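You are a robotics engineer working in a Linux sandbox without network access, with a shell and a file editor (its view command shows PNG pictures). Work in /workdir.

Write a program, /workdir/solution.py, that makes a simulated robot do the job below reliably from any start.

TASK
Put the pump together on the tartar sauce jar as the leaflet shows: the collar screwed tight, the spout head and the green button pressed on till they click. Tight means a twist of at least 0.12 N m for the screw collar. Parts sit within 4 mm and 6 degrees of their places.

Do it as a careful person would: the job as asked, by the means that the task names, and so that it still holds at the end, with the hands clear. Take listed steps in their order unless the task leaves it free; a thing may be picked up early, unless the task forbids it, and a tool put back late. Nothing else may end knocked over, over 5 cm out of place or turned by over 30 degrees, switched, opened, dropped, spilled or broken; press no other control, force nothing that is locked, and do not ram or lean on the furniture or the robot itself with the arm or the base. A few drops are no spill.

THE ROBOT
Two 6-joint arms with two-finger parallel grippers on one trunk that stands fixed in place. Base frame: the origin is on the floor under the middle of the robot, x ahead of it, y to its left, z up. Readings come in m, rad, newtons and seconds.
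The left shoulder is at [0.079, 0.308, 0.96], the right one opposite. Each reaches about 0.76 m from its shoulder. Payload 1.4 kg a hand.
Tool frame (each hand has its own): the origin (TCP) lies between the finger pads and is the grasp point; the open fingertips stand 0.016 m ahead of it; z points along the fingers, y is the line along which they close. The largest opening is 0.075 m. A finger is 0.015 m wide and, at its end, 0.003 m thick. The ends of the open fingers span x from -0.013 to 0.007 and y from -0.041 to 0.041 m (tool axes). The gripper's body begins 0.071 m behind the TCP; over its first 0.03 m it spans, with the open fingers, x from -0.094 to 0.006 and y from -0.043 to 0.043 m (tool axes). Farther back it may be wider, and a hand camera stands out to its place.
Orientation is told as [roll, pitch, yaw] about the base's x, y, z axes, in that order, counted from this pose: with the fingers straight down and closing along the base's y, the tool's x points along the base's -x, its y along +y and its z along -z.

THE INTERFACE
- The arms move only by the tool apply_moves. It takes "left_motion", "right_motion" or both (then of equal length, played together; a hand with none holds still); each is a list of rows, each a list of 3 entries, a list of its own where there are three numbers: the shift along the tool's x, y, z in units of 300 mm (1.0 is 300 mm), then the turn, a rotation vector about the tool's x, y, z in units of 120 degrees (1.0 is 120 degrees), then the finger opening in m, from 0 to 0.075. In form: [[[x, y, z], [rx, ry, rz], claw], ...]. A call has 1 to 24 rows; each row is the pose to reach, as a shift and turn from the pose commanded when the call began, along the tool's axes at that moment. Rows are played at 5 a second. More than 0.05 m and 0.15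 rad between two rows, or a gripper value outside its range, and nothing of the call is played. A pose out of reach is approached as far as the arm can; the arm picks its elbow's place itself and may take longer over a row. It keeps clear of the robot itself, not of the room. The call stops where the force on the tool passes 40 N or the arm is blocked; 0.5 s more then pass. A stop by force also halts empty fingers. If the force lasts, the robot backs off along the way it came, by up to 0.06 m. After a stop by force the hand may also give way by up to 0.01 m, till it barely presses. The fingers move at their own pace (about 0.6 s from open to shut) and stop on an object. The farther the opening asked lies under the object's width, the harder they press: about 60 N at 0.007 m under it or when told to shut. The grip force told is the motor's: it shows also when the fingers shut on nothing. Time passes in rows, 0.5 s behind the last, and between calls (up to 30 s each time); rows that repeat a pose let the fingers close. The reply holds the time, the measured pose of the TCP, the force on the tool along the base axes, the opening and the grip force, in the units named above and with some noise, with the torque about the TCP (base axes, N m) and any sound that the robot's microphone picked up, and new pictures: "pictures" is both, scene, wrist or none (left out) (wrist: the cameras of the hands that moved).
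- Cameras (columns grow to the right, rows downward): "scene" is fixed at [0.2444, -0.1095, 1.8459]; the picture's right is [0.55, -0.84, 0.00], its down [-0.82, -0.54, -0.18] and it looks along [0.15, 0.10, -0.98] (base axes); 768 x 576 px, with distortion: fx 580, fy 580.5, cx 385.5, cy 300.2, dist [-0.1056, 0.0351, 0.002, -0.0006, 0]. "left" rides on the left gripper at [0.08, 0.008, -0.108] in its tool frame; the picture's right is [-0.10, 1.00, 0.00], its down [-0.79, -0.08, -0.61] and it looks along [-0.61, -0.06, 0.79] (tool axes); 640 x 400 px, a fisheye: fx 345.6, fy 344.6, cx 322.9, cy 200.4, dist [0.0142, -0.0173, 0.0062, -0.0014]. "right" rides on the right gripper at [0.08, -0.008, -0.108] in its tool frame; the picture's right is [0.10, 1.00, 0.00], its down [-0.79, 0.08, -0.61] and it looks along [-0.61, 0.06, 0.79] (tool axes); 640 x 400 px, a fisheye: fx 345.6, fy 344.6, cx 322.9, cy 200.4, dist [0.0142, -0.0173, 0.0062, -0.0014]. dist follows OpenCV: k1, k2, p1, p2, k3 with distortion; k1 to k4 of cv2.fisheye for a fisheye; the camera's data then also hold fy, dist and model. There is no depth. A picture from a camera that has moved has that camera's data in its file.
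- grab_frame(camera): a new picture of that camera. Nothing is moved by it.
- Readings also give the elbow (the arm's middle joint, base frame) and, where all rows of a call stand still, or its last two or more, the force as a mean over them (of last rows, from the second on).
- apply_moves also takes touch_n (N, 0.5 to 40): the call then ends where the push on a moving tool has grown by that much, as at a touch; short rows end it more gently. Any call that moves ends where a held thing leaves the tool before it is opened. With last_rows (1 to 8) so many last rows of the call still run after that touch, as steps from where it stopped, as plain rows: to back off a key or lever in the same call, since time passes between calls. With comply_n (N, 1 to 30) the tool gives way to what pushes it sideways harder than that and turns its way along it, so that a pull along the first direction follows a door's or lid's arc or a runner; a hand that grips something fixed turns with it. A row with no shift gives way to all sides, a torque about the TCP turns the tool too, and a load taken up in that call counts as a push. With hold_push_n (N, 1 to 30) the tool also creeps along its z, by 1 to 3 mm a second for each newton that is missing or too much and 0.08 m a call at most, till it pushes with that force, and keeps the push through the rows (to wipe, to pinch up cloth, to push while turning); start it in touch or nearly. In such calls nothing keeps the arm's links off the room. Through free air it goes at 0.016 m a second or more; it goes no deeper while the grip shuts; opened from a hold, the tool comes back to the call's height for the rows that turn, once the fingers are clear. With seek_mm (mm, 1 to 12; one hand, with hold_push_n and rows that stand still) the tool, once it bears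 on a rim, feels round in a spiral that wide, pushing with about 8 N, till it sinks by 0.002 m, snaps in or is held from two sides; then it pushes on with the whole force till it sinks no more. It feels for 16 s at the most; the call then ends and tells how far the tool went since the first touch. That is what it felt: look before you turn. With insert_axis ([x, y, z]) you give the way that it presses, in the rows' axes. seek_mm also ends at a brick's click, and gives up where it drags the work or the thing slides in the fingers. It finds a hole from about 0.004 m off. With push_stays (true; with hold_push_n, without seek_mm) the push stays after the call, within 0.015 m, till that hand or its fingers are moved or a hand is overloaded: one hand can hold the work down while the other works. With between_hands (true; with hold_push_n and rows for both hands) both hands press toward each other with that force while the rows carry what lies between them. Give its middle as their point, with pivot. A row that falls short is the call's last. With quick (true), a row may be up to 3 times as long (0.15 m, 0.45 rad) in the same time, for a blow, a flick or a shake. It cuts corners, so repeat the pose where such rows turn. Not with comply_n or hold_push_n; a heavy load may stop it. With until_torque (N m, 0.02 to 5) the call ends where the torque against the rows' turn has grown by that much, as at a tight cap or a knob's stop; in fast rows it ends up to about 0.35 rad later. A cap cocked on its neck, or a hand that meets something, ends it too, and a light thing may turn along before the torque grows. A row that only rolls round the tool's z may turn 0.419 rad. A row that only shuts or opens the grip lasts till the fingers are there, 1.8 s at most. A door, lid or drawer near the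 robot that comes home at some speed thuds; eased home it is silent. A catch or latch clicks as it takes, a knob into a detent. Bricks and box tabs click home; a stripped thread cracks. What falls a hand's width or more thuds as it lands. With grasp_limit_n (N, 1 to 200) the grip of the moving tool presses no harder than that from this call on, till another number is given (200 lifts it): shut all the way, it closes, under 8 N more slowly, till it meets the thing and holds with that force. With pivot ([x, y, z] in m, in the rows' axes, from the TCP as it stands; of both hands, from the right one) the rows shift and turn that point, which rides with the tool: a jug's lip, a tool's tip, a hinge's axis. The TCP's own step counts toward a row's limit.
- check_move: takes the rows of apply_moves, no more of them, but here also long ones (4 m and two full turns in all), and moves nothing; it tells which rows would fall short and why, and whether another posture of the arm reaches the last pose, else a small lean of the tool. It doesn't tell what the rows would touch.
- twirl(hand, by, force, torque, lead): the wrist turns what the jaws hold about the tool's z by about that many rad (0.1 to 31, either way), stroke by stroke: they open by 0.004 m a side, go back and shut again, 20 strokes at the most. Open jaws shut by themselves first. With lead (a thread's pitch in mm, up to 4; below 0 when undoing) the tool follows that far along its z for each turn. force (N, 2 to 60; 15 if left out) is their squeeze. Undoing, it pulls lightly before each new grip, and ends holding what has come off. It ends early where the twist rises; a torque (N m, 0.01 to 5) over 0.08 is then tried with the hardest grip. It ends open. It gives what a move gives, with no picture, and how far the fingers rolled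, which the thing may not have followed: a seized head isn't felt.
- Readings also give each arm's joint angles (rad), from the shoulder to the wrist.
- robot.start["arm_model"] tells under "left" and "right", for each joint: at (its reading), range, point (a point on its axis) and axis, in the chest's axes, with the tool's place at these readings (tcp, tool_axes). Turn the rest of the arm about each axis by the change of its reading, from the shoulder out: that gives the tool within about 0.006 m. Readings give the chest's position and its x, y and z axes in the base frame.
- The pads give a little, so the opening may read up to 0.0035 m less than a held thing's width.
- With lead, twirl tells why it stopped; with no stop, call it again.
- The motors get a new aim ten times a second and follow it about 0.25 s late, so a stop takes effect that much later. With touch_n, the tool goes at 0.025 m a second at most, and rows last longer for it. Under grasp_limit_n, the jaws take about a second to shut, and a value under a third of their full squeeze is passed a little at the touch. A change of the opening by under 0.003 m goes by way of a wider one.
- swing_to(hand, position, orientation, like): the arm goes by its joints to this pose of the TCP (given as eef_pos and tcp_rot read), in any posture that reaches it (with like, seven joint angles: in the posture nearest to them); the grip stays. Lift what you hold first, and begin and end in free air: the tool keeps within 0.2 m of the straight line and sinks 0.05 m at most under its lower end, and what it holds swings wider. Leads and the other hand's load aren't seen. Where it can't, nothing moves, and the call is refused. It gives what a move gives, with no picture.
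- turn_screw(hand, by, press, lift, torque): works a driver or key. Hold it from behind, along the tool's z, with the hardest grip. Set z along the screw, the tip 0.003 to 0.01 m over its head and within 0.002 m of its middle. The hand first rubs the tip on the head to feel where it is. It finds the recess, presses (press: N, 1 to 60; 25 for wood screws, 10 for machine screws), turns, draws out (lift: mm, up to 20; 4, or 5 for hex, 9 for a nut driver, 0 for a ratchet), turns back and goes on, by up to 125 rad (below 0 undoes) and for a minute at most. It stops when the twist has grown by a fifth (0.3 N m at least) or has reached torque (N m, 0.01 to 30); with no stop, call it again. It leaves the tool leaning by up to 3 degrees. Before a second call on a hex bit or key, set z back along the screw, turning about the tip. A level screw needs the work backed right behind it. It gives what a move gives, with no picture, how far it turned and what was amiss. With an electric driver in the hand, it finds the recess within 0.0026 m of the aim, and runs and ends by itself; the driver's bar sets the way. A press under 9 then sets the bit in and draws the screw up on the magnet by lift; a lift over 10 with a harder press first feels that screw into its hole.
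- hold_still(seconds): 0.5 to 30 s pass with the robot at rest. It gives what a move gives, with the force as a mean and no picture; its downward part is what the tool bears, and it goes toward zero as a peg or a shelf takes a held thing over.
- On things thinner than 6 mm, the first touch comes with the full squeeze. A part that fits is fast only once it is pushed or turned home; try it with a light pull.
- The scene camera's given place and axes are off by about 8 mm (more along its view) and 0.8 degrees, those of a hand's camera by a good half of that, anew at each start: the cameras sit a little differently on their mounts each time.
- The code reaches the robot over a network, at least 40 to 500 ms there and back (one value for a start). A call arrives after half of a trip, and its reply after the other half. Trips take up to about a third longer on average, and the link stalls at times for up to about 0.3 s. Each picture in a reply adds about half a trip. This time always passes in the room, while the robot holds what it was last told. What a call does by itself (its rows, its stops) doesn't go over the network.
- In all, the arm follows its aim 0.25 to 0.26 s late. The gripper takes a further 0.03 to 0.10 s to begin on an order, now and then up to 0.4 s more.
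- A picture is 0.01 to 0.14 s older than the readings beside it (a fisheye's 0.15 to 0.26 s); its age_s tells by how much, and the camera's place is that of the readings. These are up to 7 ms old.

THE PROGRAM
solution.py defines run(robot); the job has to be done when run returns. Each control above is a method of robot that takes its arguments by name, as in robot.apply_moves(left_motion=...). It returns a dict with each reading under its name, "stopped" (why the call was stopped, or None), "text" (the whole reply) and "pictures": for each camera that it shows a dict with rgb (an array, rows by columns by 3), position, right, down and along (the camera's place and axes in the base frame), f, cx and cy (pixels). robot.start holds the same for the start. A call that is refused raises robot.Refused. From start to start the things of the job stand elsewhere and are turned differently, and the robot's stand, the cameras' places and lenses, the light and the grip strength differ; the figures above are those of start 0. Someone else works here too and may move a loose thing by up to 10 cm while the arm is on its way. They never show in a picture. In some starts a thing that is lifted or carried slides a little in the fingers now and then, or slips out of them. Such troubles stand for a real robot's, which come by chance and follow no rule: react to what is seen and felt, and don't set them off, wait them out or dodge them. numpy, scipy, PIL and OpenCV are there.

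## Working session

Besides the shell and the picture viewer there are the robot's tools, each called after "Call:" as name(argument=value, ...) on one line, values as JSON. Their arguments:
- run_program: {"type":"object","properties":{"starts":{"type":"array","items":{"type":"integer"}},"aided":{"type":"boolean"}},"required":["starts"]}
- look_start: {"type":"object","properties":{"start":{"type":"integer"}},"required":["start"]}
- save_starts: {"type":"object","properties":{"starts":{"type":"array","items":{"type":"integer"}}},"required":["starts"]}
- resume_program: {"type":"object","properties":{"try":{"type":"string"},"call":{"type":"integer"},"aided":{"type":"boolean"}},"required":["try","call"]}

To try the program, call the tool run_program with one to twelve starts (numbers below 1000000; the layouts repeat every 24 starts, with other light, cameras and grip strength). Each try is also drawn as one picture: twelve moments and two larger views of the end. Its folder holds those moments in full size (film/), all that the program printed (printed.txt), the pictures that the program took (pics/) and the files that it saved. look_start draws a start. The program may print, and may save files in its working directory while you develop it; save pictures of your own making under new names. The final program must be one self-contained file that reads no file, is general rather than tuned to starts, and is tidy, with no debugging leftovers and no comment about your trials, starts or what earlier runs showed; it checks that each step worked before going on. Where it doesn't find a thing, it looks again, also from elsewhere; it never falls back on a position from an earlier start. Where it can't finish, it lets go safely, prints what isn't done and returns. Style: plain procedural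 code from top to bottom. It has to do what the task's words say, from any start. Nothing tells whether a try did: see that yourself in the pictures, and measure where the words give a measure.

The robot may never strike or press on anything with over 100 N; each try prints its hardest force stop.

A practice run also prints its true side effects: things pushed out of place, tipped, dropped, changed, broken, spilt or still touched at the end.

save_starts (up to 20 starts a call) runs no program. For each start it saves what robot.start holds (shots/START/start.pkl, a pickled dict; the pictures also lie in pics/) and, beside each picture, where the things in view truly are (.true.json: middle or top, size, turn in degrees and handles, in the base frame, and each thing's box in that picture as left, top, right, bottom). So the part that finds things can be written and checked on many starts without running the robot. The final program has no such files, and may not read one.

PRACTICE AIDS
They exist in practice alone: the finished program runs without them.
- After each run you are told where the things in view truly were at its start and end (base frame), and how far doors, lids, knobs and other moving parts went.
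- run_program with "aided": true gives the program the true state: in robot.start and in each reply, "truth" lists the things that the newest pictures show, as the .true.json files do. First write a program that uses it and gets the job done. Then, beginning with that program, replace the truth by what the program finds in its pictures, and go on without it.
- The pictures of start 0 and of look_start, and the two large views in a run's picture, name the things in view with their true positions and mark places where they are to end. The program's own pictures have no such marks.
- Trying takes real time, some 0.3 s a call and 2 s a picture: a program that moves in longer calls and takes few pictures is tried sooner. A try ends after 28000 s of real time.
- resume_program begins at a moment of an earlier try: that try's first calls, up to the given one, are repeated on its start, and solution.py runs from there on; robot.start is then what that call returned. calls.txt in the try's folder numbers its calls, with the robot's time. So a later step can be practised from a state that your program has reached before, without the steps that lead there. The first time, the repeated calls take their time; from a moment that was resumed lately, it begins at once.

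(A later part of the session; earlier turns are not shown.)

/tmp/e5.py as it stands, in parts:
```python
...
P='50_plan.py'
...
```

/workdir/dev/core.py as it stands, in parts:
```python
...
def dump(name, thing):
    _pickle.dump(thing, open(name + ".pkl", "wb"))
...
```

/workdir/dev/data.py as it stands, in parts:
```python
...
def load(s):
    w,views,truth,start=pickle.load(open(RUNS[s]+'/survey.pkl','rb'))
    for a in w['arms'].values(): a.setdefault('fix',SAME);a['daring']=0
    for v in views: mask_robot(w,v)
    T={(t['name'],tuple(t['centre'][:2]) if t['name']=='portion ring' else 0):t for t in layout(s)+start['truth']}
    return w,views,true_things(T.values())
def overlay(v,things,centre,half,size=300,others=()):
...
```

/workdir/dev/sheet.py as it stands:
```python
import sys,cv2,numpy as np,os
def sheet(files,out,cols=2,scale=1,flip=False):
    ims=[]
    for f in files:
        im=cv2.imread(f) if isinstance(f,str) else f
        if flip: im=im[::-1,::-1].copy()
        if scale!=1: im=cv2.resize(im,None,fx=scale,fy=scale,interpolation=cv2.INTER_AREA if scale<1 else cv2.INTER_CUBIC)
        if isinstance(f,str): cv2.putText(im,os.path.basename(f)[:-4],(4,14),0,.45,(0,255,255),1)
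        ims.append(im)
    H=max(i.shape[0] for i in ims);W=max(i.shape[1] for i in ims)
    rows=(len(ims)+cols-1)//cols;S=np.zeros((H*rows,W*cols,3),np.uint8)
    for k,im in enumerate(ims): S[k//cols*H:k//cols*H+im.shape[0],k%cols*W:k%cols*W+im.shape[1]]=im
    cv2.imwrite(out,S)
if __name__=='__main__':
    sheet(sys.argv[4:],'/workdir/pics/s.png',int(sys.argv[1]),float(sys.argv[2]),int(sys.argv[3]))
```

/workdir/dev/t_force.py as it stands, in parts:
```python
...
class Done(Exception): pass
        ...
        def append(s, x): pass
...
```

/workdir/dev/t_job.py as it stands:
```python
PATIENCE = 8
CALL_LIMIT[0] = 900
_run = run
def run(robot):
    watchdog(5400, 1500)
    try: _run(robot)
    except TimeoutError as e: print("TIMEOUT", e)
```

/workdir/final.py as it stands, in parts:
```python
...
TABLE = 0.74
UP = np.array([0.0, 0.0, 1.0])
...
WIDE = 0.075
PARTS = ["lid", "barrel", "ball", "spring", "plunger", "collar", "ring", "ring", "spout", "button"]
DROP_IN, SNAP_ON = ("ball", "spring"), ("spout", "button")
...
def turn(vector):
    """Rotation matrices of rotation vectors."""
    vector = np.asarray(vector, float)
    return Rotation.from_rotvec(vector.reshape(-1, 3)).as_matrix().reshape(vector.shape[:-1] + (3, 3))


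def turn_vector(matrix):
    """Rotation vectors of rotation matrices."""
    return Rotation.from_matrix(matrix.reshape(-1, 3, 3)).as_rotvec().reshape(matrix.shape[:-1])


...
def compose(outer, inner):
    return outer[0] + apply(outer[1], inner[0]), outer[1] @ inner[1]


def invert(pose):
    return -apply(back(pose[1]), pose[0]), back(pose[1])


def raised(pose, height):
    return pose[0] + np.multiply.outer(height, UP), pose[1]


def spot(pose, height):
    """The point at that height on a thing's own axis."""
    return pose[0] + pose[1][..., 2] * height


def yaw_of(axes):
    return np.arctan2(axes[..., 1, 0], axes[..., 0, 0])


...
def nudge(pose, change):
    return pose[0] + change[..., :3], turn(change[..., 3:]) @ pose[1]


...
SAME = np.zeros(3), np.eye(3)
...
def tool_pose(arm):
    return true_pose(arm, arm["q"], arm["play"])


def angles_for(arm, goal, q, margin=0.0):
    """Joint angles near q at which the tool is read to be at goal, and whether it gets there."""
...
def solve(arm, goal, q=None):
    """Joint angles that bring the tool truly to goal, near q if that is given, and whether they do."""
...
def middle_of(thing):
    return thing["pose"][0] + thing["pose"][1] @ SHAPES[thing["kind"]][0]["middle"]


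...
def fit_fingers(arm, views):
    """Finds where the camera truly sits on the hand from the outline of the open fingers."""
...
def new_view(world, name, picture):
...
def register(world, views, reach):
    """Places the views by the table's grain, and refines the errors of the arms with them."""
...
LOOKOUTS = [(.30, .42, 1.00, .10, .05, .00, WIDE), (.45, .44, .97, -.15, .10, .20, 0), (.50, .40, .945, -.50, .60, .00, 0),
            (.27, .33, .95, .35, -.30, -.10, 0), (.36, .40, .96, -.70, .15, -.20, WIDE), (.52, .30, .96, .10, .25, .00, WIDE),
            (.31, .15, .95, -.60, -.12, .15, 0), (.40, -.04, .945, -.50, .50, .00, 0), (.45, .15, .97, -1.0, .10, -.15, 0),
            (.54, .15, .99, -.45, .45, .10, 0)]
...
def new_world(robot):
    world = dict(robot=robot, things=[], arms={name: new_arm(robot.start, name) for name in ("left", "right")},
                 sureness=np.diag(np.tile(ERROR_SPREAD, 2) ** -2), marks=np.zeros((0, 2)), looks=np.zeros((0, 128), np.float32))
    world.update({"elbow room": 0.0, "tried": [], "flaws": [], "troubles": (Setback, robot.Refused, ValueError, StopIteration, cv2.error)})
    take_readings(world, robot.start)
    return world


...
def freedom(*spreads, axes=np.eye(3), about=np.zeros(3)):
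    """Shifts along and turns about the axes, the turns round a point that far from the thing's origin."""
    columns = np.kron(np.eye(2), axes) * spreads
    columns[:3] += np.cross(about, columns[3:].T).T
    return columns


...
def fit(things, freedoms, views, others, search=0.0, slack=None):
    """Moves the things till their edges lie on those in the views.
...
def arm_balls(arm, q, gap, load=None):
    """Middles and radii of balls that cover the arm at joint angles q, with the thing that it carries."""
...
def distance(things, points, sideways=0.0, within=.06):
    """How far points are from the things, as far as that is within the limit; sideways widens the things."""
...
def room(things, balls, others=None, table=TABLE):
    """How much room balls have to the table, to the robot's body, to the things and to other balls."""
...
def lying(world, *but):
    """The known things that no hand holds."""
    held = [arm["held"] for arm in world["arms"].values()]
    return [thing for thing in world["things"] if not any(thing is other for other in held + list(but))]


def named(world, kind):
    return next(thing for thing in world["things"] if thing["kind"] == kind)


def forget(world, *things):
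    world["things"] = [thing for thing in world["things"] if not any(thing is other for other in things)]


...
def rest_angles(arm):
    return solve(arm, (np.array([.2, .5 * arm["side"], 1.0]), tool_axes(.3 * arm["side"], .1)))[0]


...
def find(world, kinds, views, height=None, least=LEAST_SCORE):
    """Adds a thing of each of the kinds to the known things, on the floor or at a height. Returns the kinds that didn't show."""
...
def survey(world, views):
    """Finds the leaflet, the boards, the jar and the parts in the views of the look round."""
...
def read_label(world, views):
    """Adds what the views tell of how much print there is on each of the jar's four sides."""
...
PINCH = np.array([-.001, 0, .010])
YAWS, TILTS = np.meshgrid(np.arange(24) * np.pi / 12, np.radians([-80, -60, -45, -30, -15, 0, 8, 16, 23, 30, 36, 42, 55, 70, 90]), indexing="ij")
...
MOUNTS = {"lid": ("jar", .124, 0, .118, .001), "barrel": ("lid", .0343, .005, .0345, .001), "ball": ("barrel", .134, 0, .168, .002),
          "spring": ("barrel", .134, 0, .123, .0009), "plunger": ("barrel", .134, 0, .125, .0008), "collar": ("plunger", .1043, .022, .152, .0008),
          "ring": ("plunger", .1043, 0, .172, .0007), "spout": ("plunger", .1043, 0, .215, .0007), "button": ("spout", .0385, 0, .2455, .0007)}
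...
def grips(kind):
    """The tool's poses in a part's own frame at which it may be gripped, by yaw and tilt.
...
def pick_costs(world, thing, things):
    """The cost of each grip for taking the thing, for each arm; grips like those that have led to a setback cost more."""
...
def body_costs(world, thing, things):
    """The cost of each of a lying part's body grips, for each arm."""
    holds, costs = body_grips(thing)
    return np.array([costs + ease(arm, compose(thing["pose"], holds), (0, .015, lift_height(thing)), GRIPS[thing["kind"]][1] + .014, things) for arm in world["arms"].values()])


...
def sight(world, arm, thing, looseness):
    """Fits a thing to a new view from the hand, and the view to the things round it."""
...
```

```bash
cd /workdir; sed -n '21,34p;108,124p;229,$p' src/20_arm.py; sed -n '240,$p' src/30_cam.py; dev/build.sh dev/t_job.py; cp final.py solution.py
cat > dev/replay.py <<'E'
# rebuilds a clean try's world from its pictures
from data import *
import core, json, sys, types
from PIL import Image
def picture(f):
    return dict(json.load(open(f[:-4]+'.json')), rgb=np.array(Image.open(f).convert('RGB')))
def pose_arm(w,n,p,gap=None):
    a=w['arms'][n];s=a['side']
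    cam=np.array([.08,.0085*s,-.1083]),turn(turn_vector(np.array([[-.0976*s,.9952,0],[-.787,-.0772*s,-.6121],[-.6092,-.0597*s,.7908]]).T))
    read=compose((np.array(p['position']),turn(turn_vector(np.array([p['right'],p['down'],p['along']]).T))),invert(cam))
    q=angles_for(a,read,solve(a,read)[0])[0];a['play']=np.tanh((q-a['q'])/.01);a['q']=q
    if gap is not None: a['gap']=gap
    if a['held']: a['held']['pose']=compose(tool_pose(a),a['held']['grasp'])
def shots(w,k,*names,gaps=None):
    pics={n:picture(f"{w['dir']}/pics/{k:03d}_{n}.png") for n in names}
    for i,n in enumerate(names):
        if n!='scene': pose_arm(w,n,pics[n],gaps[i] if gaps else None)
    views=[new_view(w,n,pics[n]) for n in names];register(w,views,.015);return views
def parkall(w):
    for a in w['arms'].values(): a['q']=rest_angles(a);a['gap']=WIDE;a['fix']=SAME
def begin(run,s):
    d=f'/workdir/runs/{run}_start{s}';cache=f'/tmp/re{run}_{s}.pkl'
    if os.path.exists(cache): return pickle.load(open(cache,'rb'))
    start=pickle.load(open(f'/workdir/shots/{s}/start.pkl','rb'))
    w=new_world(types.SimpleNamespace(start=start,Refused=KeyError));w['dir']=d;w['robot']=None
    sc=new_view(w,'scene',picture(d+'/pics/000_scene.png'));views=[]
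    for step in range(10):
        pics={n:picture(sorted(glob.glob(f'{d}/pics/*_{n}.png'))[step+1]) for n in w['arms']}
        for n,a in w['arms'].items(): pose_arm(w,n,pics[n],LOOKOUTS[step if a['side']>0 else 9-step][-1])
        views+=[new_view(w,n,pics[n]) for n in pics]
    for n,a in w['arms'].items(): fit_fingers(a,[v for v in views if v['name']==n])
    register(w,views,.08)
    return w,views,sc,cache
E
```

```text
def new_arm(start, name):
    model, chest = start["arm_model"][name], np.array(start["chest position"])
    side = 1 if name == "left" else -1
    camera_axes = np.array([[-.0976 * side, .9952, 0], [-.787, -.0772 * side, -.6121], [-.6092, -.0597 * side, .7908]])
    arm = dict(name=name, side=side, zero=np.array(model["at"])[JOINTS], range=np.array(model["range"])[JOINTS],
               points=np.array(model["point"])[JOINTS] + chest, axes=unit(np.array(model["axis"])[JOINTS]),
               tool=(np.array(model["tcp"]) + chest, turn(turn_vector(np.array(model["tool_axes"]).T))),
               camera=(np.array([.08, .0085 * side, -.1083]), turn(turn_vector(camera_axes.T))),
               errors=ERROR_GUESS.copy(), fix=SAME, lag=FRICTION_LAG.copy(), opening=WIDE, held=None, astray=True, daring=0)
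    arm["q"] = arm["aim"] = arm["zero"].copy()
    arm["play"] = np.zeros(6)
    return arm


def take_readings(world, reply):
    world["reply"] = reply  #DBG
    heard(reply)  #DBG
    for name, arm in world["arms"].items():
        axes = Rotation.from_euler("xyz", reply[name + "_tcp_rot"]).as_matrix() @ FINGERS_DOWN
        told = np.array(reply[name + "_joint angles"])[JOINTS]
        arm["q"] = angles_for(arm, (np.array(reply[name + "_eef_pos"]), axes), told)[0]
        arm["play"] = np.tanh((arm["aim"] - arm["q"]) / .005)
        arm["gap"] = reply[name + "_gripper_width"]
        arm["force"] = np.array(reply[name + "_force"])
        if arm["held"]:
            arm["held"]["pose"] = compose(tool_pose(arm), arm["held"]["grasp"])
            if arm["held"]["kind"] in SNAP_ON and re.search("heard:.*(snap|click)", reply["text"]):
                arm["held"]["seated"] = True
        world.setdefault("log", []).append((name, reply["t"], arm["q"], arm["aim"], arm["force"], np.array(reply[name + "_ft_torque"]), arm["gap"]))  #DBG


def misfit(error, within):
    """An error of pose as a share of its limits: sideways, in height, in lean and in yaw."""
    return max(np.array([norm(error[:2]), abs(error[2]), norm(error[3:5]), abs(error[5])]) / within)


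def settle(world, arm, goal, point, within, tries=8):
    """Nudges the joints till a point that rides with the tool is where it is at goal, within the limits of misfit.

    A joint can't make less than its jump, so each nudge uses only the joints that promise the best result.
    """
    weights, marker = 1 / np.repeat(within, (2, 1, 2, 1)), (point, np.eye(3))
    count = -1  #DBG
    for _ in range(tries):
        count += 1  #DBG
        now = compose(tool_pose(arm), marker)
        error, jacobian = pose_error(compose(goal, marker), now), point_jacobian(arm, now[0]) * weights[:, None]
        choices = jacobian * JOINT_CHOICES[:, None]
        steps = np.linalg.solve(back(choices) @ choices + 100 * np.eye(6), (error * weights @ choices)[..., None])[..., 0]
        steps = np.sign(steps) * np.clip(np.abs(steps), JOINT_JUMP, .1) * JOINT_CHOICES
        costs = norm(error * weights - steps @ jacobian.T) ** 2 + JOINT_CHOICES @ (JOINT_SCATTER * norm(jacobian.T)) ** 2 + 100 * norm(steps) ** 2
        if misfit(error, within) < 1 or costs.argmin() == 0:
            break
        before = arm["q"]  #DBG
        if follow(world, {arm["name"]: [arm["q"] + steps[costs.argmin()]] * 2})["stopped"]:
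            raise Setback(f"the {arm['name']} hand met something")
        note("    nudge", error * 1e3, "ask", steps[costs.argmin()] * 1e3, "got", (arm["q"] - before) * 1e3)  #DBG
    note("  settled", count, pose_error(compose(goal, marker), compose(tool_pose(arm), marker)) * 1e3)  #DBG


        looks = np.vstack([views[i]["looks"][own] + views[k]["looks"][other] for i, k, own, other in ties])
        kept = np.unique(np.round(places / .003), axis=0, return_index=True)[1]
        world["marks"], world["looks"] = places[kept], unit(looks[kept]).astype(np.float32)


# Poses for the first look round, for the left arm: the TCP, yaw, tilt, sideways lean, opening.
LOOKOUTS = [(.30, .42, 1.00, .10, .05, .00, WIDE), (.45, .44, .97, -.15, .10, .20, 0), (.50, .40, .945, -.50, .60, .00, 0),
            (.27, .33, .95, .35, -.30, -.10, 0), (.36, .40, .96, -.70, .15, -.20, WIDE), (.52, .30, .96, .10, .25, .00, WIDE),
            (.31, .15, .95, -.60, -.12, .15, 0), (.40, -.04, .945, -.50, .50, .00, 0), (.45, .15, .97, -1.0, .10, -.15, 0),
            (.54, .15, .99, -.45, .45, .10, 0)]


def look_round(world):
    """Takes both cameras over the table and calibrates the arms by what they see."""
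    views, count = [], len(LOOKOUTS)
    for step in range(count):
        paths = {}
        for name, arm in world["arms"].items():
            x, y, z, yaw, tilt, lean, arm["opening"] = LOOKOUTS[step if arm["side"] > 0 else count - 1 - step]
            axes = turn([lean * arm["side"], 0, 0]) @ tool_axes(yaw * arm["side"], tilt)
            q = solve(arm, (np.array([x, y * arm["side"], z]), axes))[0]
            paths[name] = joint_line(arm, arm["q"], q) + [q] * 2
        pictures = follow(world, paths, pictures="wrist")["pictures"]
        views += [new_view(world, name, pictures[name]) for name in paths]
    for name, arm in world["arms"].items():
        fit_fingers(arm, [view for view in views if view["name"] == name and view["gap"] > WIDE - .001])
    register(world, views, .08)
    return views


def new_world(robot):
    world = dict(robot=robot, things=[], arms={name: new_arm(robot.start, name) for name in ("left", "right")},
                 sureness=np.diag(np.tile(ERROR_SPREAD, 2) ** -2), marks=np.zeros((0, 2)), looks=np.zeros((0, 128), np.float32))
    world.update({"elbow room": 0.0, "tried": [], "flaws": [], "troubles": (Setback, robot.Refused, ValueError, StopIteration, cv2.error)})
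    take_readings(world, robot.start)
    return world
```

```bash
cd /workdir/dev; python3 - <<'E'
s=open('replay.py').read()
s=s.replace("if v['name']==n])","if v['name']==n and v['gap']>.07])").replace("    return w,views,sc,cache\n","""    register(w,[sc],.01);survey(w,views+[sc]);read_label(w,views+[sc]);parkall(w)
    pickle.dump(w,open(cache,'wb'));return w
""")
open('replay.py','w').write(s)
E
cat > r1.py <<'E'
from replay import *
s=int(sys.argv[1]);core.note=lambda *a:None
w=begin('035',s)
print([(t['kind'],round(float(t.get('score',0)),2),(t['pose'][0]*1e3).round()) for t in w['things']], np.degrees(yaw_of(named(w,'jar')['pose'][1])))
core.note=print
n,k0,k1={210:('left',21,41),214:('right',21,39),213:('right',38,69)}[s]
a=w['arms'][n];jar=named(w,'jar');ims=[]
def see(k,thing,loose,gap):
    vs=shots(w,k,n,gaps=[gap]);core.look=lambda world,*arms:vs
    return vs
vs=see(k0,jar,0,.03);sight(w,a,jar,freedom(.0015,.0015,.0001,.003,.003,.02));ims.append(overlay(vs[0],[jar],spot(jar['pose'],.1),190,400))
g=compose(invert(tool_pose(a)),jar['pose'])
vs=see(k1,jar,0,.03);p,R=compose(tool_pose(a),g);jar['pose']=np.r_[p[:2],TABLE],turn(yaw_of(R)*UP);print('guess',jar['pose'][0]*1e3,vs[0]['ties'])
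ims.append(overlay(vs[0],[jar],spot(jar['pose'],.1),190,400))
p0=jar['pose'];v0=vs[0]['pose'];f0=a['fix']
for dx in (-.012,0,.012):
  for dy in (-.012,0,.012):
    jar['pose']=nudge(p0,np.array([dx,dy,0,0,0,0]));vs[0]['pose']=v0;a['fix']=f0;core.note=lambda *a:None
    sight(w,a,jar,freedom(.005,.005,.0003,.001,.001,.06));print(dx,dy,jar['pose'][0]*1e3,round(np.degrees(yaw_of(jar['pose'][1])),1),round(jar['score'],2))
    if dx==dy==0: ims.append(overlay(vs[0],[jar],spot(jar['pose'],.1),190,400))
sheet(ims,f'/tmp/j{s}.png',3)
E
(timeout 200 python3 r1.py 210 > /tmp/o1 2>&1 & timeout 200 python3 r1.py 214 >/tmp/o2 2>&1 & timeout 200 python3 r1.py 213 >/tmp/o3 2>&1; wait); cat /tmp/o1 /tmp/o2 /tmp/o3; python3 sheet.py 1 1 0 /tmp/j210.png /tmp/j214.png /tmp/j213.png
```

```text
[('leaflet', 0.0, array([ 685., -106.,  740.])), ('pump board', 0.37, array([441., 240., 740.])), ('spout board', 0.35, array([ 450., -221.,  740.])), ('jar', 0.39, array([457.,   7., 741.])), ('lid', 0.42, array([523., 197., 749.])), ('ring', 0.59, array([318.,  74., 740.])), ('ring', 0.54, array([ 643., -118.,  740.])), ('button', 0.66, array([296., -53., 740.])), ('spout', 0.37, array([ 359., -391.,  746.])), ('spring', 0.46, array([261.,  62., 751.])), ('barrel', 0.38, array([280., 200., 741.])), ('plunger', 0.43, array([ 528., -155.,  748.])), ('collar', 0.63, array([ 342., -145.,  748.])), ('ball', 0.43, array([419., 344., 748.]))] 19.30115996169549
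sight jar left score 0.4284434846746697 161 moved [ 2.94  4.29  0.01 -2.1   0.01  9.21] view [-0.47 -0.69 -0.39 -0.9   1.84 -1.11] []
guess [406.9   10.22 740.  ] 29
-0.012 -0.012 [396.69   1.84 740.25] 22.9 0.28
-0.012 0 [398.65   2.71 740.26] 23.0 0.3
-0.012 0.012 [390.57  24.47 740.09] 22.9 0.1
0 -0.012 [404.78   2.41 740.25] 22.6 0.21
0 0 [413.9    9.02 740.23] 22.6 0.46
0 0.012 [409.5   19.28 740.01] 23.0 0.2
0.012 -0.012 [420.24  -0.64 739.95] 22.5 0.22
0.012 0 [414.45   8.87 740.16] 22.5 0.44
0.012 0.012 [411.53  20.04 740.  ] 23.1 0.19
[('leaflet', 0.0, array([689., -52., 740.])), ('pump board', 0.44, array([458., 227., 739.])), ('spout board', 0.37, array([ 439., -279.,  740.])), ('jar', 0.43, array([470., -24., 740.])), ('lid', 0.46, array([564., 276., 748.])), ('ring', 0.64, array([297., -70., 740.])), ('ring', 0.59, array([598., -15., 739.])), ('button', 0.54, array([ 539., -392.,  746.])), ('spout', 0.46, array([ 453., -435.,  741.])), ('spring', 0.45, array([302.,  63., 740.])), ('barrel', 0.37, array([582.,  53., 739.])), ('plunger', 0.47, array([ 519., -214.,  747.])), ('collar', 0.67, array([353., -89., 740.])), ('ball', 0.27, array([288., 229., 740.]))] -0.6170723987766126
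sight jar right score 0.3891366111678614 128 moved [-0.05 -0.66  0.05  3.73  0.38  6.2 ] view [-0.84  1.53  0.58 -4.04 -2.79  0.34] [('pump board', 0.38, 141), ('lid', 0.35, 88), ('ring', 0.58, 41), ('ring', 0.19, 16), ('spring', 0.4, 49), ('barrel', 0.39, 101), ('collar', 0.41, 18)]
guess [420.03  29.86 740.  ] 20
-0.012 -0.012 [401.38  16.98 739.99] -2.5 0.06
-0.012 0 [401.76  32.84 740.01] -2.1 0.06
-0.012 0.012 [403.33  41.67 740.  ] -3.5 0.06
0 -0.012 [424.13  16.02 739.57] -2.8 0.27
0 0 [422.68  26.35 740.46] -2.3 0.23
0 0.012 [425.    41.17 739.99] -4.0 0.15
0.012 -0.012 [426.77  20.29 739.83] 0.3 0.11
0.012 0 [424.34  28.65 739.94] -0.2 0.19
0.012 0.012 [425.57  42.13 739.65] -3.1 0.21
[('leaflet', 0.0, array([695.,  28., 740.])), ('pump board', 0.41, array([439., 237., 739.])), ('spout board', 0.39, array([ 443., -223.,  740.])), ('jar', 0.44, array([590., -13., 740.])), ('lid', 0.43, array([418.,  91., 745.])), ('ring', 0.62, array([293.,  44., 740.])), ('ring', 0.49, array([ 278., -312.,  741.])), ('button', 0.58, array([ 562., -241.,  748.])), ('spout', 0.36, array([ 363., -384.,  742.])), ('spring', 0.5, array([514., 211., 748.])), ('barrel', 0.44, array([403., 307., 749.])), ('plunger', 0.46, array([ 522., -157.,  748.])), ('collar', 0.6, array([ 589., -326.,  745.])), ('ball', 0.38, array([ 423., -120.,  748.]))] 14.466039556708633
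sight jar right score 0.4286306044950647 125 moved [ 0.57 -1.75 -0.04 -3.3  -0.28 -3.58] view [-0.26 -0.53  0.55 -0.39 -0.79 -0.21] [('pump board', 0.4, 19), ('spring', 0.06, 6)]
guess [414.89 -19.43 740.  ] 0
-0.012 -0.012 [411.51 -24.   739.98] 11.8 0.11
-0.012 0 [417.55 -15.82 740.3 ] 12.2 0.41
-0.012 0.012 [417.75 -11.75 740.02] 12.1 0.3
0 -0.012 [422.05 -23.75 739.9 ] 10.3 0.24
0 0 [418.05 -14.95 740.16] 11.2 0.43
0 0.012 [419.76 -13.35 739.93] 9.5 0.45
0.012 -0.012 [422.56 -26.02 739.89] 10.6 0.19
0.012 0 [418.29 -14.91 740.15] 11.2 0.43
0.012 0.012 [419.96 -13.37 739.91] 9.6 0.45
```

```bash
cd /workdir/dev; cat > r2.py <<'E'
from replay import *
core.note=print
w=begin('035',213);a=w['arms']['right'];jar=named(w,'jar');ball=named(w,'ball')
jar['pose']=np.array([.410,-.006,.74]),turn(UP*np.radians(3.5))
forget(w,named(w,'lid'),named(w,'barrel'))
a['q']=rest_angles(a);pose_arm(w,'right',picture(w['dir']+'/pics/145_right.png'))
vs=shots(w,147,'right',gaps=[.028]);core.look=lambda world,*arms:vs
print(vs[0]['ties'],tool_pose(a), np.degrees(np.arccos(-tool_pose(a)[1][2,2])))
c=middle_of(ball);ims=[overlay(vs[0],[],c,35,400),overlay(vs[0],w['things'],c,35,400)]
sight(w,a,ball,freedom(.004,.004,.0001,.003,.003,0,about=middle_of(ball)-ball['pose'][0]));print(ball['pose'][0]*1e3)
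ims.append(overlay(vs[0],w['things'],c,35,400))
ims.append(overlay(vs[0],w['things'],c,250,400))
print('below tool',compose(tool_pose(a),(PINCH,np.eye(3)))[0]*1e3)
sheet(ims,'/workdir/pics/s.png',4)
E
timeout 100 python3 r2.py; cd ../runs; grep -h "sight ball\|reached ball\|gripped ball\|^grip ball" 034_*/notes.txt | cut -c1-170; grep -h "^measure lid" 034_*/notes.txt | grep -o "jar [0-9.]*" | sort | uniq -c | tr '\n' ' '; sed -n 118,136p 035_start213/calls.txt | tr '\n' ';'
```

```text
0 (array([ 0.42, -0.12,  0.81]), array([[-0.41, -0.87,  0.29],
       [-0.7 ,  0.5 ,  0.51],
       [-0.59,  0.01, -0.81]])) 35.91260937887174
sight ball right score 0.30317069254553625 20 moved [ 0.08  4.72  0.   -0.02  0.04  0.  ] view [ 1.26  0.45  1.37 -5.99 -1.48 -0.61] [('spout board', 0.42, 47), ('jar', 0.07, 132), ('ring', 0.5, 41), ('button', 0.31, 12), ('plunger', 0.48, 64)]
[ 423.49 -115.73  748.17]
below tool [ 426.96 -116.89  800.92]
grip ball [0.79 1.7 ] [30. 16.]
sight ball left score 0.3005 20 moved [ 0.01  0.2  -0.   -0.03  0.06 -0.  ] view [-0.   -0.    0.06  0.04 -0.09 -0.  ] []
reached ball [-0.14 -0.71  0.17 -8.26 -2.76  1.7 ] F [0.6 0.2 3.8]
gripped ball 0.0124 [-1.15  0.5  -0.12 -0.02  0.41 -6.21] F [1.2 0.2 5.3]
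grip ball [0.95 0.99] [15. 23.]
sight ball left score 0.2796 20 moved [ 1.47  1.38  0.   -0.08  0.01 -0.  ] view [-0.86  0.19  0.31  1.57  0.51 -2.43] [('pump board', 0.41, 179), ('jar', 0.48, 107), ('l
reached ball [  1.02  -0.21  -0.58  -8.16 -10.55   4.51] F [-0.7 -1.   4.3]
gripped ball 0.0124 [  0.83   3.14  -0.74   7.95 -10.65   4.36] F [-2.7  0.4  5.2]
grip ball [1.36 2.36] [240. -15.]
sight ball left score 0.2419 20 moved [-1.54  0.86 -0.    0.01 -0.02 -0.  ] view [  0.22   0.21  -1.3   14.58 -11.48   2.09] [('pump board', 0.11, 9), ('spout board', 0.3
reached ball [ 1.11 -2.22 -0.02 -9.31 -5.99  6.05] F [-0.6  0.6  5. ]
gripped ball 0.0127 [-0.73 -0.81 -0.2  -0.95 -0.45  5.13] F [-1.1  1.5  4.8]
grip ball [2.37 1.88] [30. 42.]
sight ball right score 0.2486 20 moved [ 3.47 -0.77  0.    0.02 -0.01  0.  ] view [ 2.46 -2.89 -0.67 -3.66  1.69  0.7 ] [('pump board', 0.44, 170), ('spout board', 0.38, 
reached ball [ -0.2   -0.33   0.17 -11.78  -0.67 -18.85] F [-2.  -0.8  3.2]
gripped ball 0.0124 [ -0.69   0.77  -0.15  -3.92   3.09 -18.17] F [-2.6 -0.9  3.5]
grip ball [1.88 0.69] [330.   8.]
sight ball right score 0.2822 20 moved [-0.02 -1.54  0.   -0.02 -0.05  0.  ] view [-2.6  -2.35 -0.1   1.51 -4.43  3.56] [('spout board', 0.24, 60), ('lid', 0.36, 22), ('r
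reached ball [  0.13  -0.61   0.01  -3.89 -15.46   0.66] F [-1.3  1.3  5.6]
gripped ball 0.0126 [ -0.35  -2.09   0.21 -10.54 -11.74   3.88] F [-2.  -0.1  6.7]
grip ball [1.3 inf] [285.  23.]
sight ball left score 0.2592 20 moved [ 2.54  0.17  0.   -0.06  0.02  0.  ] view [-0.34  0.22  2.98 14.28 -5.37  4.56] [('pump board', 0.23, 14), ('spout board', 0.24, 12
reached ball [ 0.14 -0.48 -0.09 -3.71 -6.94  8.43] F [-2.4  1.4  3.3]
gripped ball 0.0124 [-0.09 -1.81  0.11 -6.89 -7.06  8.63] F [-2.3  1.4  4.9]
grip ball [0.69 2.4 ] [30. 16.]
sight ball left score 0.2345 20 moved [ 0.36 -1.68 -0.    0.05 -0.   -0.  ] view [0.46 0.04 0.42 0.21 0.1  1.19] [('pump board', 0.35, 164), ('jar', 0.38, 65), ('lid', 0.
reached ball [-0.94  1.09 -0.36 -0.13 -2.67 -0.83] F [-0.1  0.9  3.3]
gripped ball 0.0121 [-1.04  1.55 -0.42  4.54 -2.3  -2.09] F [-0.4  0.4  5.3]
grip ball [0.66  inf] [60.  8.]
sight ball left score 0.2732 20 moved [-0.57 -2.8  -0.    0.02  0.    0.  ] view [ 0.05  0.05 -0.65 -1.56 -7.49  2.39] [('pump board', 0.4, 144), ('jar', 0.45, 30)]
reached ball [-2.37  0.1  -1.7  -9.59 -3.78  9.22] F [-0.6  0.1  3.1]
gripped ball 0.0128 [-4.07  0.35 -1.7  -7.17  3.27 10.11] F [-0.8  1.3  5.4]
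grip ball [1.11  inf] [ 0. 16.]
sight ball left score 0.2168 10 moved [-0.2 -1.  -0.  -0.  -0.   0. ] view [0.18 0.03 0.33 0.92 1.18 0.65] [('pump board', 0.45, 153), ('spring', 0.39, 48)]
reached ball [-0.14  0.85  0.46 -4.25 -3.97 -2.1 ] F [-1.5 -0.8  3. ]
gripped ball 0.0123 [ 0.67  2.32  0.59  1.01 -5.7  -5.25] F [-2.5  0.4  3.5]
grip ball [1.24 2.01] [315.  30.]
sight ball left score 0.3705 20 moved [-2.49  2.26  0.   -0.01 -0.06 -0.  ] view [ 0.78  0.95 -0.79 -4.44  0.08 -2.76] [('pump board', 0.38, 17), ('jar', 0.28, 48), ('lid
reached ball [ 0.58 -0.66 -0.95 -7.66 -8.53 -3.64] F [-3.2  0.4  3. ]
gripped ball 0.0122 [ -1.05  -2.75  -0.99 -17.89  -2.16  -7.83] F [-2.2 -0.4  3.1]
grip ball [1.75  inf] [270.  30.]
sight ball left score 0.2871 20 moved [ 0.15 -0.44 -0.    0.02 -0.05 -0.  ] view [-0.15  1.83  1.49  8.29 -4.3   1.5 ] [('pump board', 0.37, 44), ('spout board', 0.31, 30
reached ball [ 0.24  0.4   0.15  4.65 -6.35 -0.97] F [0.  1.1 4.8]
gripped ball 0.0123 [-1.19  0.17  0.17 -0.42  1.29  0.73] F [-0.4  1.6  4.5]
      3 jar 0.40       3 jar 0.41       2 jar 0.42       6 jar 0.43       4 jar 0.44       4 jar 0.45       3 jar 0.46       6 jar 0.47       6 jar 0.48       6 jar 0.49       5 jar 0.50       5 jar 0.51       2 jar 0.52       2 jar 0.53       2 jar 0.54 118 254.9 s apply_moves;119 259.2 s apply_moves;120 260.2 s apply_moves;121 262.4 s apply_moves;122 263.6 s apply_moves;123 264.7 s apply_moves;124 265.9 s apply_moves;125 267.0 s apply_moves;126 268.8 s apply_moves;127 270.5 s apply_moves;128 271.8 s apply_moves;129 273.2 s apply_moves;130 275.5 s apply_moves;131 276.9 s apply_moves;132 279.4 s apply_moves;133 281.4 s apply_moves;134 282.3 s apply_moves;135 288.0 s apply_moves;136 293.4 s apply_moves;
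```

View /workdir/pics/s.png

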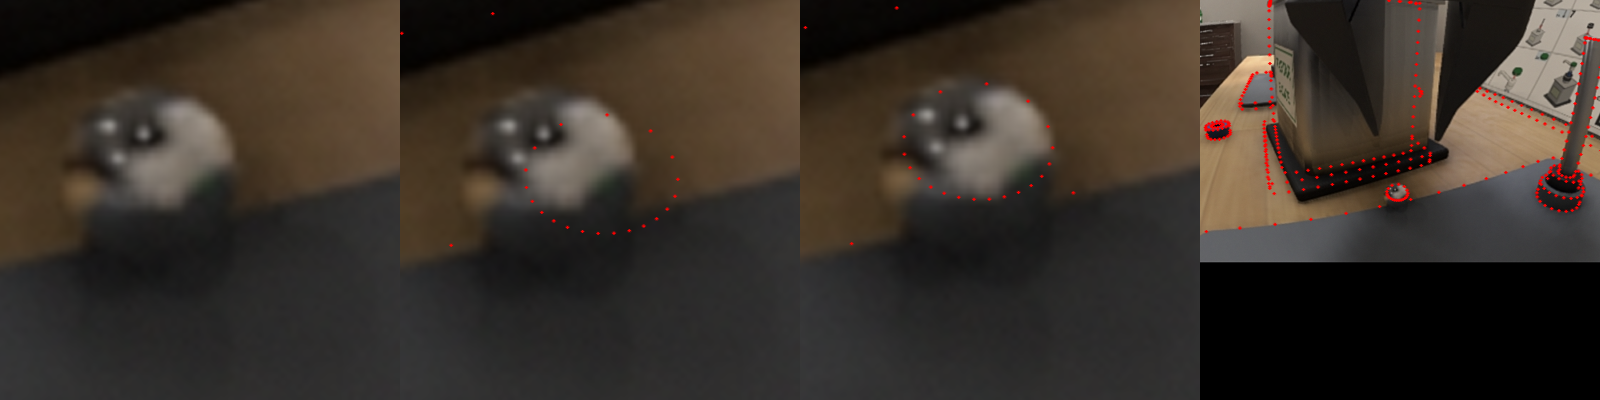

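```bash
cd /workdir/dev; cat > r3.py <<'E'
from replay import *
core.note=lambda *a:None
w=begin('035',213);a=w['arms']['right'];jar=named(w,'jar');ball=named(w,'ball');lid=named(w,'lid');lid['seated']=True
forget(w,named(w,'barrel'))
def put(p): jar['pose']=p;lid['pose']=raised(p,.118)
A=np.array([.418,-.015,.74]),turn(UP*np.radians(11));B=np.array([.410,-.006,.74]),turn(UP*np.radians(3.5))
for k,gap in ((145,.075),(147,.028),(167,.075),(169,.075)):
    vs=shots(w,k,'right',gaps=[gap])
    if k==147: T=tool_pose(a)
    for p in (A,B):
        put(p);fit([jar,lid],[freedom(.003,.003,.0003,.001,.001,.04)]*2,vs,lying(w,jar,lid),.008);print(k,vs[0]['ties'],jar['pose'][0]*1e3,np.degrees(yaw_of(jar['pose'][1])).round(1),round(jar['score'],2),lid['pose'][0]*1e3,np.degrees(yaw_of(lid['pose'][1])).round(1),round(lid['score'],2))
        if k==147 and p is A: J,L=jar['pose'],lid['pose']
jar['pose'],lid['pose']=J,L
g=tuple(p[4,10] for p in grips('ball'));print(np.degrees([YAWS[4,10],TILTS[4,10]]),compose(ball['pose'],g)[1],T[1])
for p in (ball['pose'][0],np.array([.4235,-.1157,.748])):
    q=solve(a,compose((p,np.eye(3)),g))[0];P,R=arm_balls(a,q,.028)
    d=distance([jar,lid],P);k=(d-R).argmin();print(room([jar,lid],(P,R),table=-np.inf),d[k],R[k],k,P[k],d.min())
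c=pick_costs(w,ball,lying(w,ball));print(c[1].round(1)[:, 3:14])
E
timeout 100 python3 r3.py
```

```text
145 15 [419.48 -14.93 740.  ] 12.0 0.5 [419.17 -11.81 858.09] 10.6 0.37
145 15 [413.65 -10.4  740.06] 1.1 0.2 [419.1  -11.85 858.13] 10.4 0.37
147 0 [420.07 -12.56 740.72] 10.8 0.42 [417.75 -13.27 857.92] 11.8 0.37
147 0 [414.74  -8.02 740.08] 3.9 0.18 [411.68  -5.4  858.07] 3.6 0.24
167 27 [416.2  -13.07 740.02] 9.0 0.15 [412.87 -17.98 857.97] 9.6 0.12
167 27 [412.15  -7.4  740.05] 3.6 0.52 [410.71  -4.86 857.95] 3.5 0.42
169 48 [416.79  -9.33 740.1 ] 9.4 0.17 [409.15 -15.34 857.94] 11.5 0.14
169 48 [410.06  -6.42 740.24] 3.8 0.4 [408.61  -4.79 858.12] 3.8 0.33
[60. 36.] [[-0.4  -0.87  0.29]
 [-0.7   0.5   0.51]
 [-0.59  0.   -0.81]] [[-0.41 -0.87  0.29]
 [-0.7   0.5   0.51]
 [-0.59  0.01 -0.81]]
0.0003191860206425189 0.0063328263 0.005 15 [ 0.4  -0.07  0.87] 0.0063328263
-0.0040162033354863525 0.00276017 0.005 29 [ 0.39 -0.08  0.86] 0.00276017
[[inf inf inf inf inf inf inf inf inf inf inf]
 [inf inf inf inf inf inf inf inf inf inf inf]
 [inf inf inf inf inf inf inf inf inf inf inf]
 [inf inf inf inf inf inf inf inf 1.7 inf inf]
 [inf inf inf inf inf inf inf 1.4 1.7 inf inf]
 [inf inf inf inf inf inf inf 1.5 1.8 inf inf]
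 [inf inf inf inf inf inf inf 1.6 2.  inf inf]
 [inf inf inf inf inf inf inf 1.8 2.2 inf inf]
 [inf inf inf inf inf inf inf 2.4 3.3 inf inf]
 [inf inf inf inf inf inf inf inf inf inf inf]
 [inf inf inf inf inf inf inf inf inf inf inf]
 [inf inf inf inf inf inf inf inf inf inf inf]
 [inf inf inf inf inf inf inf inf inf inf inf]
 [inf inf inf inf inf inf inf inf inf inf inf]
 [inf inf inf inf inf inf inf inf inf inf inf]
 [inf inf inf inf inf inf inf inf inf inf inf]
 [inf inf inf inf inf inf inf inf inf inf inf]
 [inf inf inf inf inf inf inf inf inf inf inf]
 [2.7 2.4 inf inf inf inf inf inf inf inf inf]
 [2.  1.3 inf inf inf inf inf inf inf inf inf]
 [2.1 1.1 inf inf inf inf inf inf inf inf inf]
 [inf inf inf inf inf inf inf inf inf inf inf]
 [inf inf inf inf inf inf inf inf inf inf inf]
 [inf inf inf inf inf inf inf inf inf inf inf]]
```

```bash
cd /workdir/dev; cat > r4.py <<'E'
from replay import *
import time
core.note=print
s=int(sys.argv[1]);w=begin('035',s);jar=named(w,'jar');lid=named(w,'lid');lid['seated']=True
if s==214:
    jar['pose']=np.array([.420,.006,.74]),turn(UP*np.radians(-2.5));lid['pose']=raised(jar['pose'],.118);kind='barrel';seq=[(481,'left'),(483,'left'),(488,'right'),(491,'right'),(493,'scene'),(499,'left'),(501,'left'),(505,'right'),(507,'right'),(509,'scene')]
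else:
    jar['pose']=np.array([.414,.008,.74]),turn(UP*np.radians(22.5));kind='spout';seq=[(688,'right'),(691,'right'),(693,'scene'),(699,'scene')]
    for t in w['things']:
        if t['kind'] in PARTS[:-2]: t.update(seated=True,pose=raised(jar['pose'],MOUNTS[t['kind']][3]-(.06 if t['kind'] in DROP_IN else 0)))
forget(w,named(w,kind));vs=[]
for k,n in seq: parkall(w);vs+=shots(w,k,n,gaps=[.075])
parkall(w);print([v['ties'] for v in vs]);find(w,[kind],vs);t=named(w,kind);print(t['pose'],t['score'])
sheet([overlay(v,[t],middle_of(t),90,300) for v in vs],f'/tmp/k{s}.png',5)
pickle.dump(w,open(f'/tmp/fallen{s}.pkl','wb'))
things=lying(w,t)
print('picks',pick_costs(w,t,things).min((1,2)),'body',body_costs(w,t,things).min(1))
E
(timeout 200 python3 r4.py 210 > /tmp/o1 2>&1 & timeout 200 python3 r4.py 214 >/tmp/o2 2>&1; wait); cat /tmp/o1 /tmp/o2 | cut -c1-900; python3 sheet.py 1 1 0 /tmp/k210.png /tmp/k214.png; cd ../runs; grep -h "^reached" 034_*/notes.txt | python3 -c "
import sys,re,numpy as np,collections
D=collections.defaultdict(list)
for l in sys.stdin:
    v=[float(x) for x in l.split('[')[1].split(']')[0].split()];D[l.split()[1]].append(np.hypot(*v[:2]))
for k,v in D.items(): print(k,len(v),np.sort(v)[-4:].round(1))"
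```

```text
[22, 25, 101, 87]
find spout [(np.float32(0.29), np.float64(0.29), 1), (np.float32(0.25), np.float64(0.21), 1), (np.float32(0.24), np.float64(0.31), 0), (np.float32(0.21), np.float64(0.09), 0), (np.float32(0.29), np.float64(0.36), 82), (np.float32(0.29), np.float64(0.38), 156), (np.float32(0.24), np.float64(0.4), 85), (np.float32(0.24), np.float64(0.46), 84), (np.float32(0.24), np.float64(0.47), 87)] [ 791.25 -304.05  759.25]
(array([ 0.79, -0.3 ,  0.76]), array([[-0.29,  0.93, -0.21],
       [ 0.02, -0.21, -0.98],
       [-0.96, -0.29,  0.05]])) 0.4691986222721656
picks [inf inf] body [inf inf]
[0, 27, 24, 19, 120, 0, 20, 16, 13, 133]
find barrel [(np.float32(0.74), np.float64(0.24), 0), (np.float32(0.61), np.float64(0.2), 4), (np.float32(0.6), np.float64(0.14), 0), (np.float32(0.54), np.float64(0.21), 7), (np.float32(0.74), np.float64(0.3), 165)] [ 384.23   -2.8  1016.45]
(array([ 0.38, -0.  ,  1.02]), array([[-0.93, -0.28,  0.25],
       [-0.27,  0.96,  0.07],
       [-0.26,  0.  , -0.97]])) 0.3043674035147206
picks [inf inf] body [inf inf]
spring 12 [1.1 1.5 1.5 1.7]
lid 13 [1.1 1.2 1.4 1.5]
jar 10 [1.  1.5 1.5 1.6]
barrel 16 [1.6 1.7 2.  2.1]
ball 11 [1.  1.4 2.4 2.5]
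plunger 12 [1.3 1.9 1.9 1.9]
collar 23 [1.6 1.7 1.7 2.8]
ring 24 [1.7 2.  2.9 3.5]
spout 21 [1.7 1.8 1.9 2. ]
button 12 [1.3 1.3 1.6 1.8]
```

View /workdir/pics/s.png

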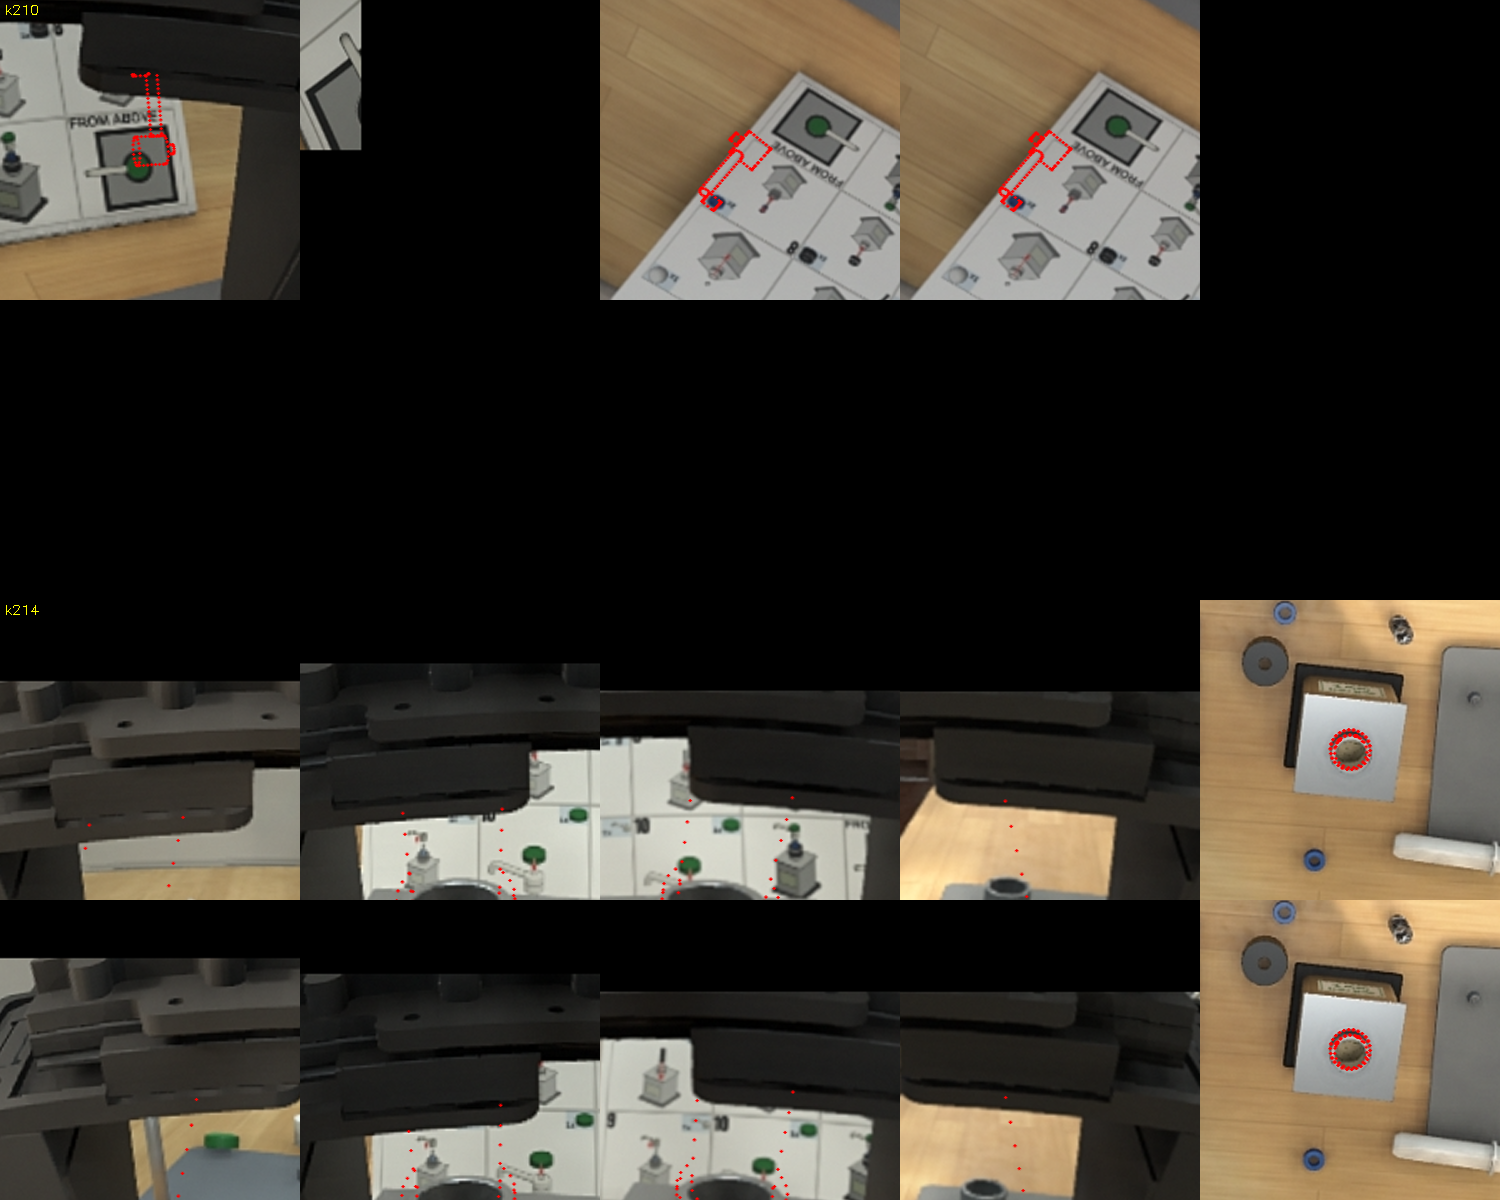

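```bash
cd /workdir/runs; python3 - <<'E'
import sys; sys.path.insert(0,'/workdir/dev')
from sheet import sheet
P=lambda s,n:f'/workdir/runs/035_start{s}/pics/{n}.png'
sheet([P(210,n) for n in ('645_right','658_right','669_right','688_right','691_right')]+[P(214,n) for n in ('416_left','432_left','435_left','444_left','446_left','463_left','465_left','476_left','481_left','483_left','488_right','491_right','499_left','501_left','505_right')],'/workdir/pics/a.png',4,.6,True)
E
sed -n '618,$p' 035_start210/calls.txt | tr '\n' ';'
```

```text
618 1145.9 s apply_moves;619 1146.9 s apply_moves;620 1147.9 s apply_moves;621 1149.0 s apply_moves;622 1151.0 s apply_moves;623 1152.6 s apply_moves;624 1154.9 s apply_moves;625 1158.5 s apply_moves;626 1159.5 s apply_moves;627 1161.7 s apply_moves;628 1163.0 s apply_moves;629 1165.2 s apply_moves;630 1169.6 s apply_moves;631 1170.5 s swing_to;632 1174.9 s apply_moves;633 1175.8 s apply_moves;634 1181.2 s apply_moves;635 1182.1 s apply_moves;636 1186.5 s apply_moves;637 1186.7 s grab_frame;638 1188.9 s grab_frame;639 1192.4 s apply_moves;640 1193.5 s apply_moves;641 1194.6 s apply_moves;642 1195.7 s apply_moves;643 1195.8 s grab_frame;644 1198.6 s apply_moves;645 1199.7 s apply_moves;646 1200.8 s apply_moves;647 1201.8 s apply_moves;648 1203.0 s apply_moves;649 1204.0 s apply_moves;650 1205.4 s apply_moves;651 1206.5 s apply_moves;
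```

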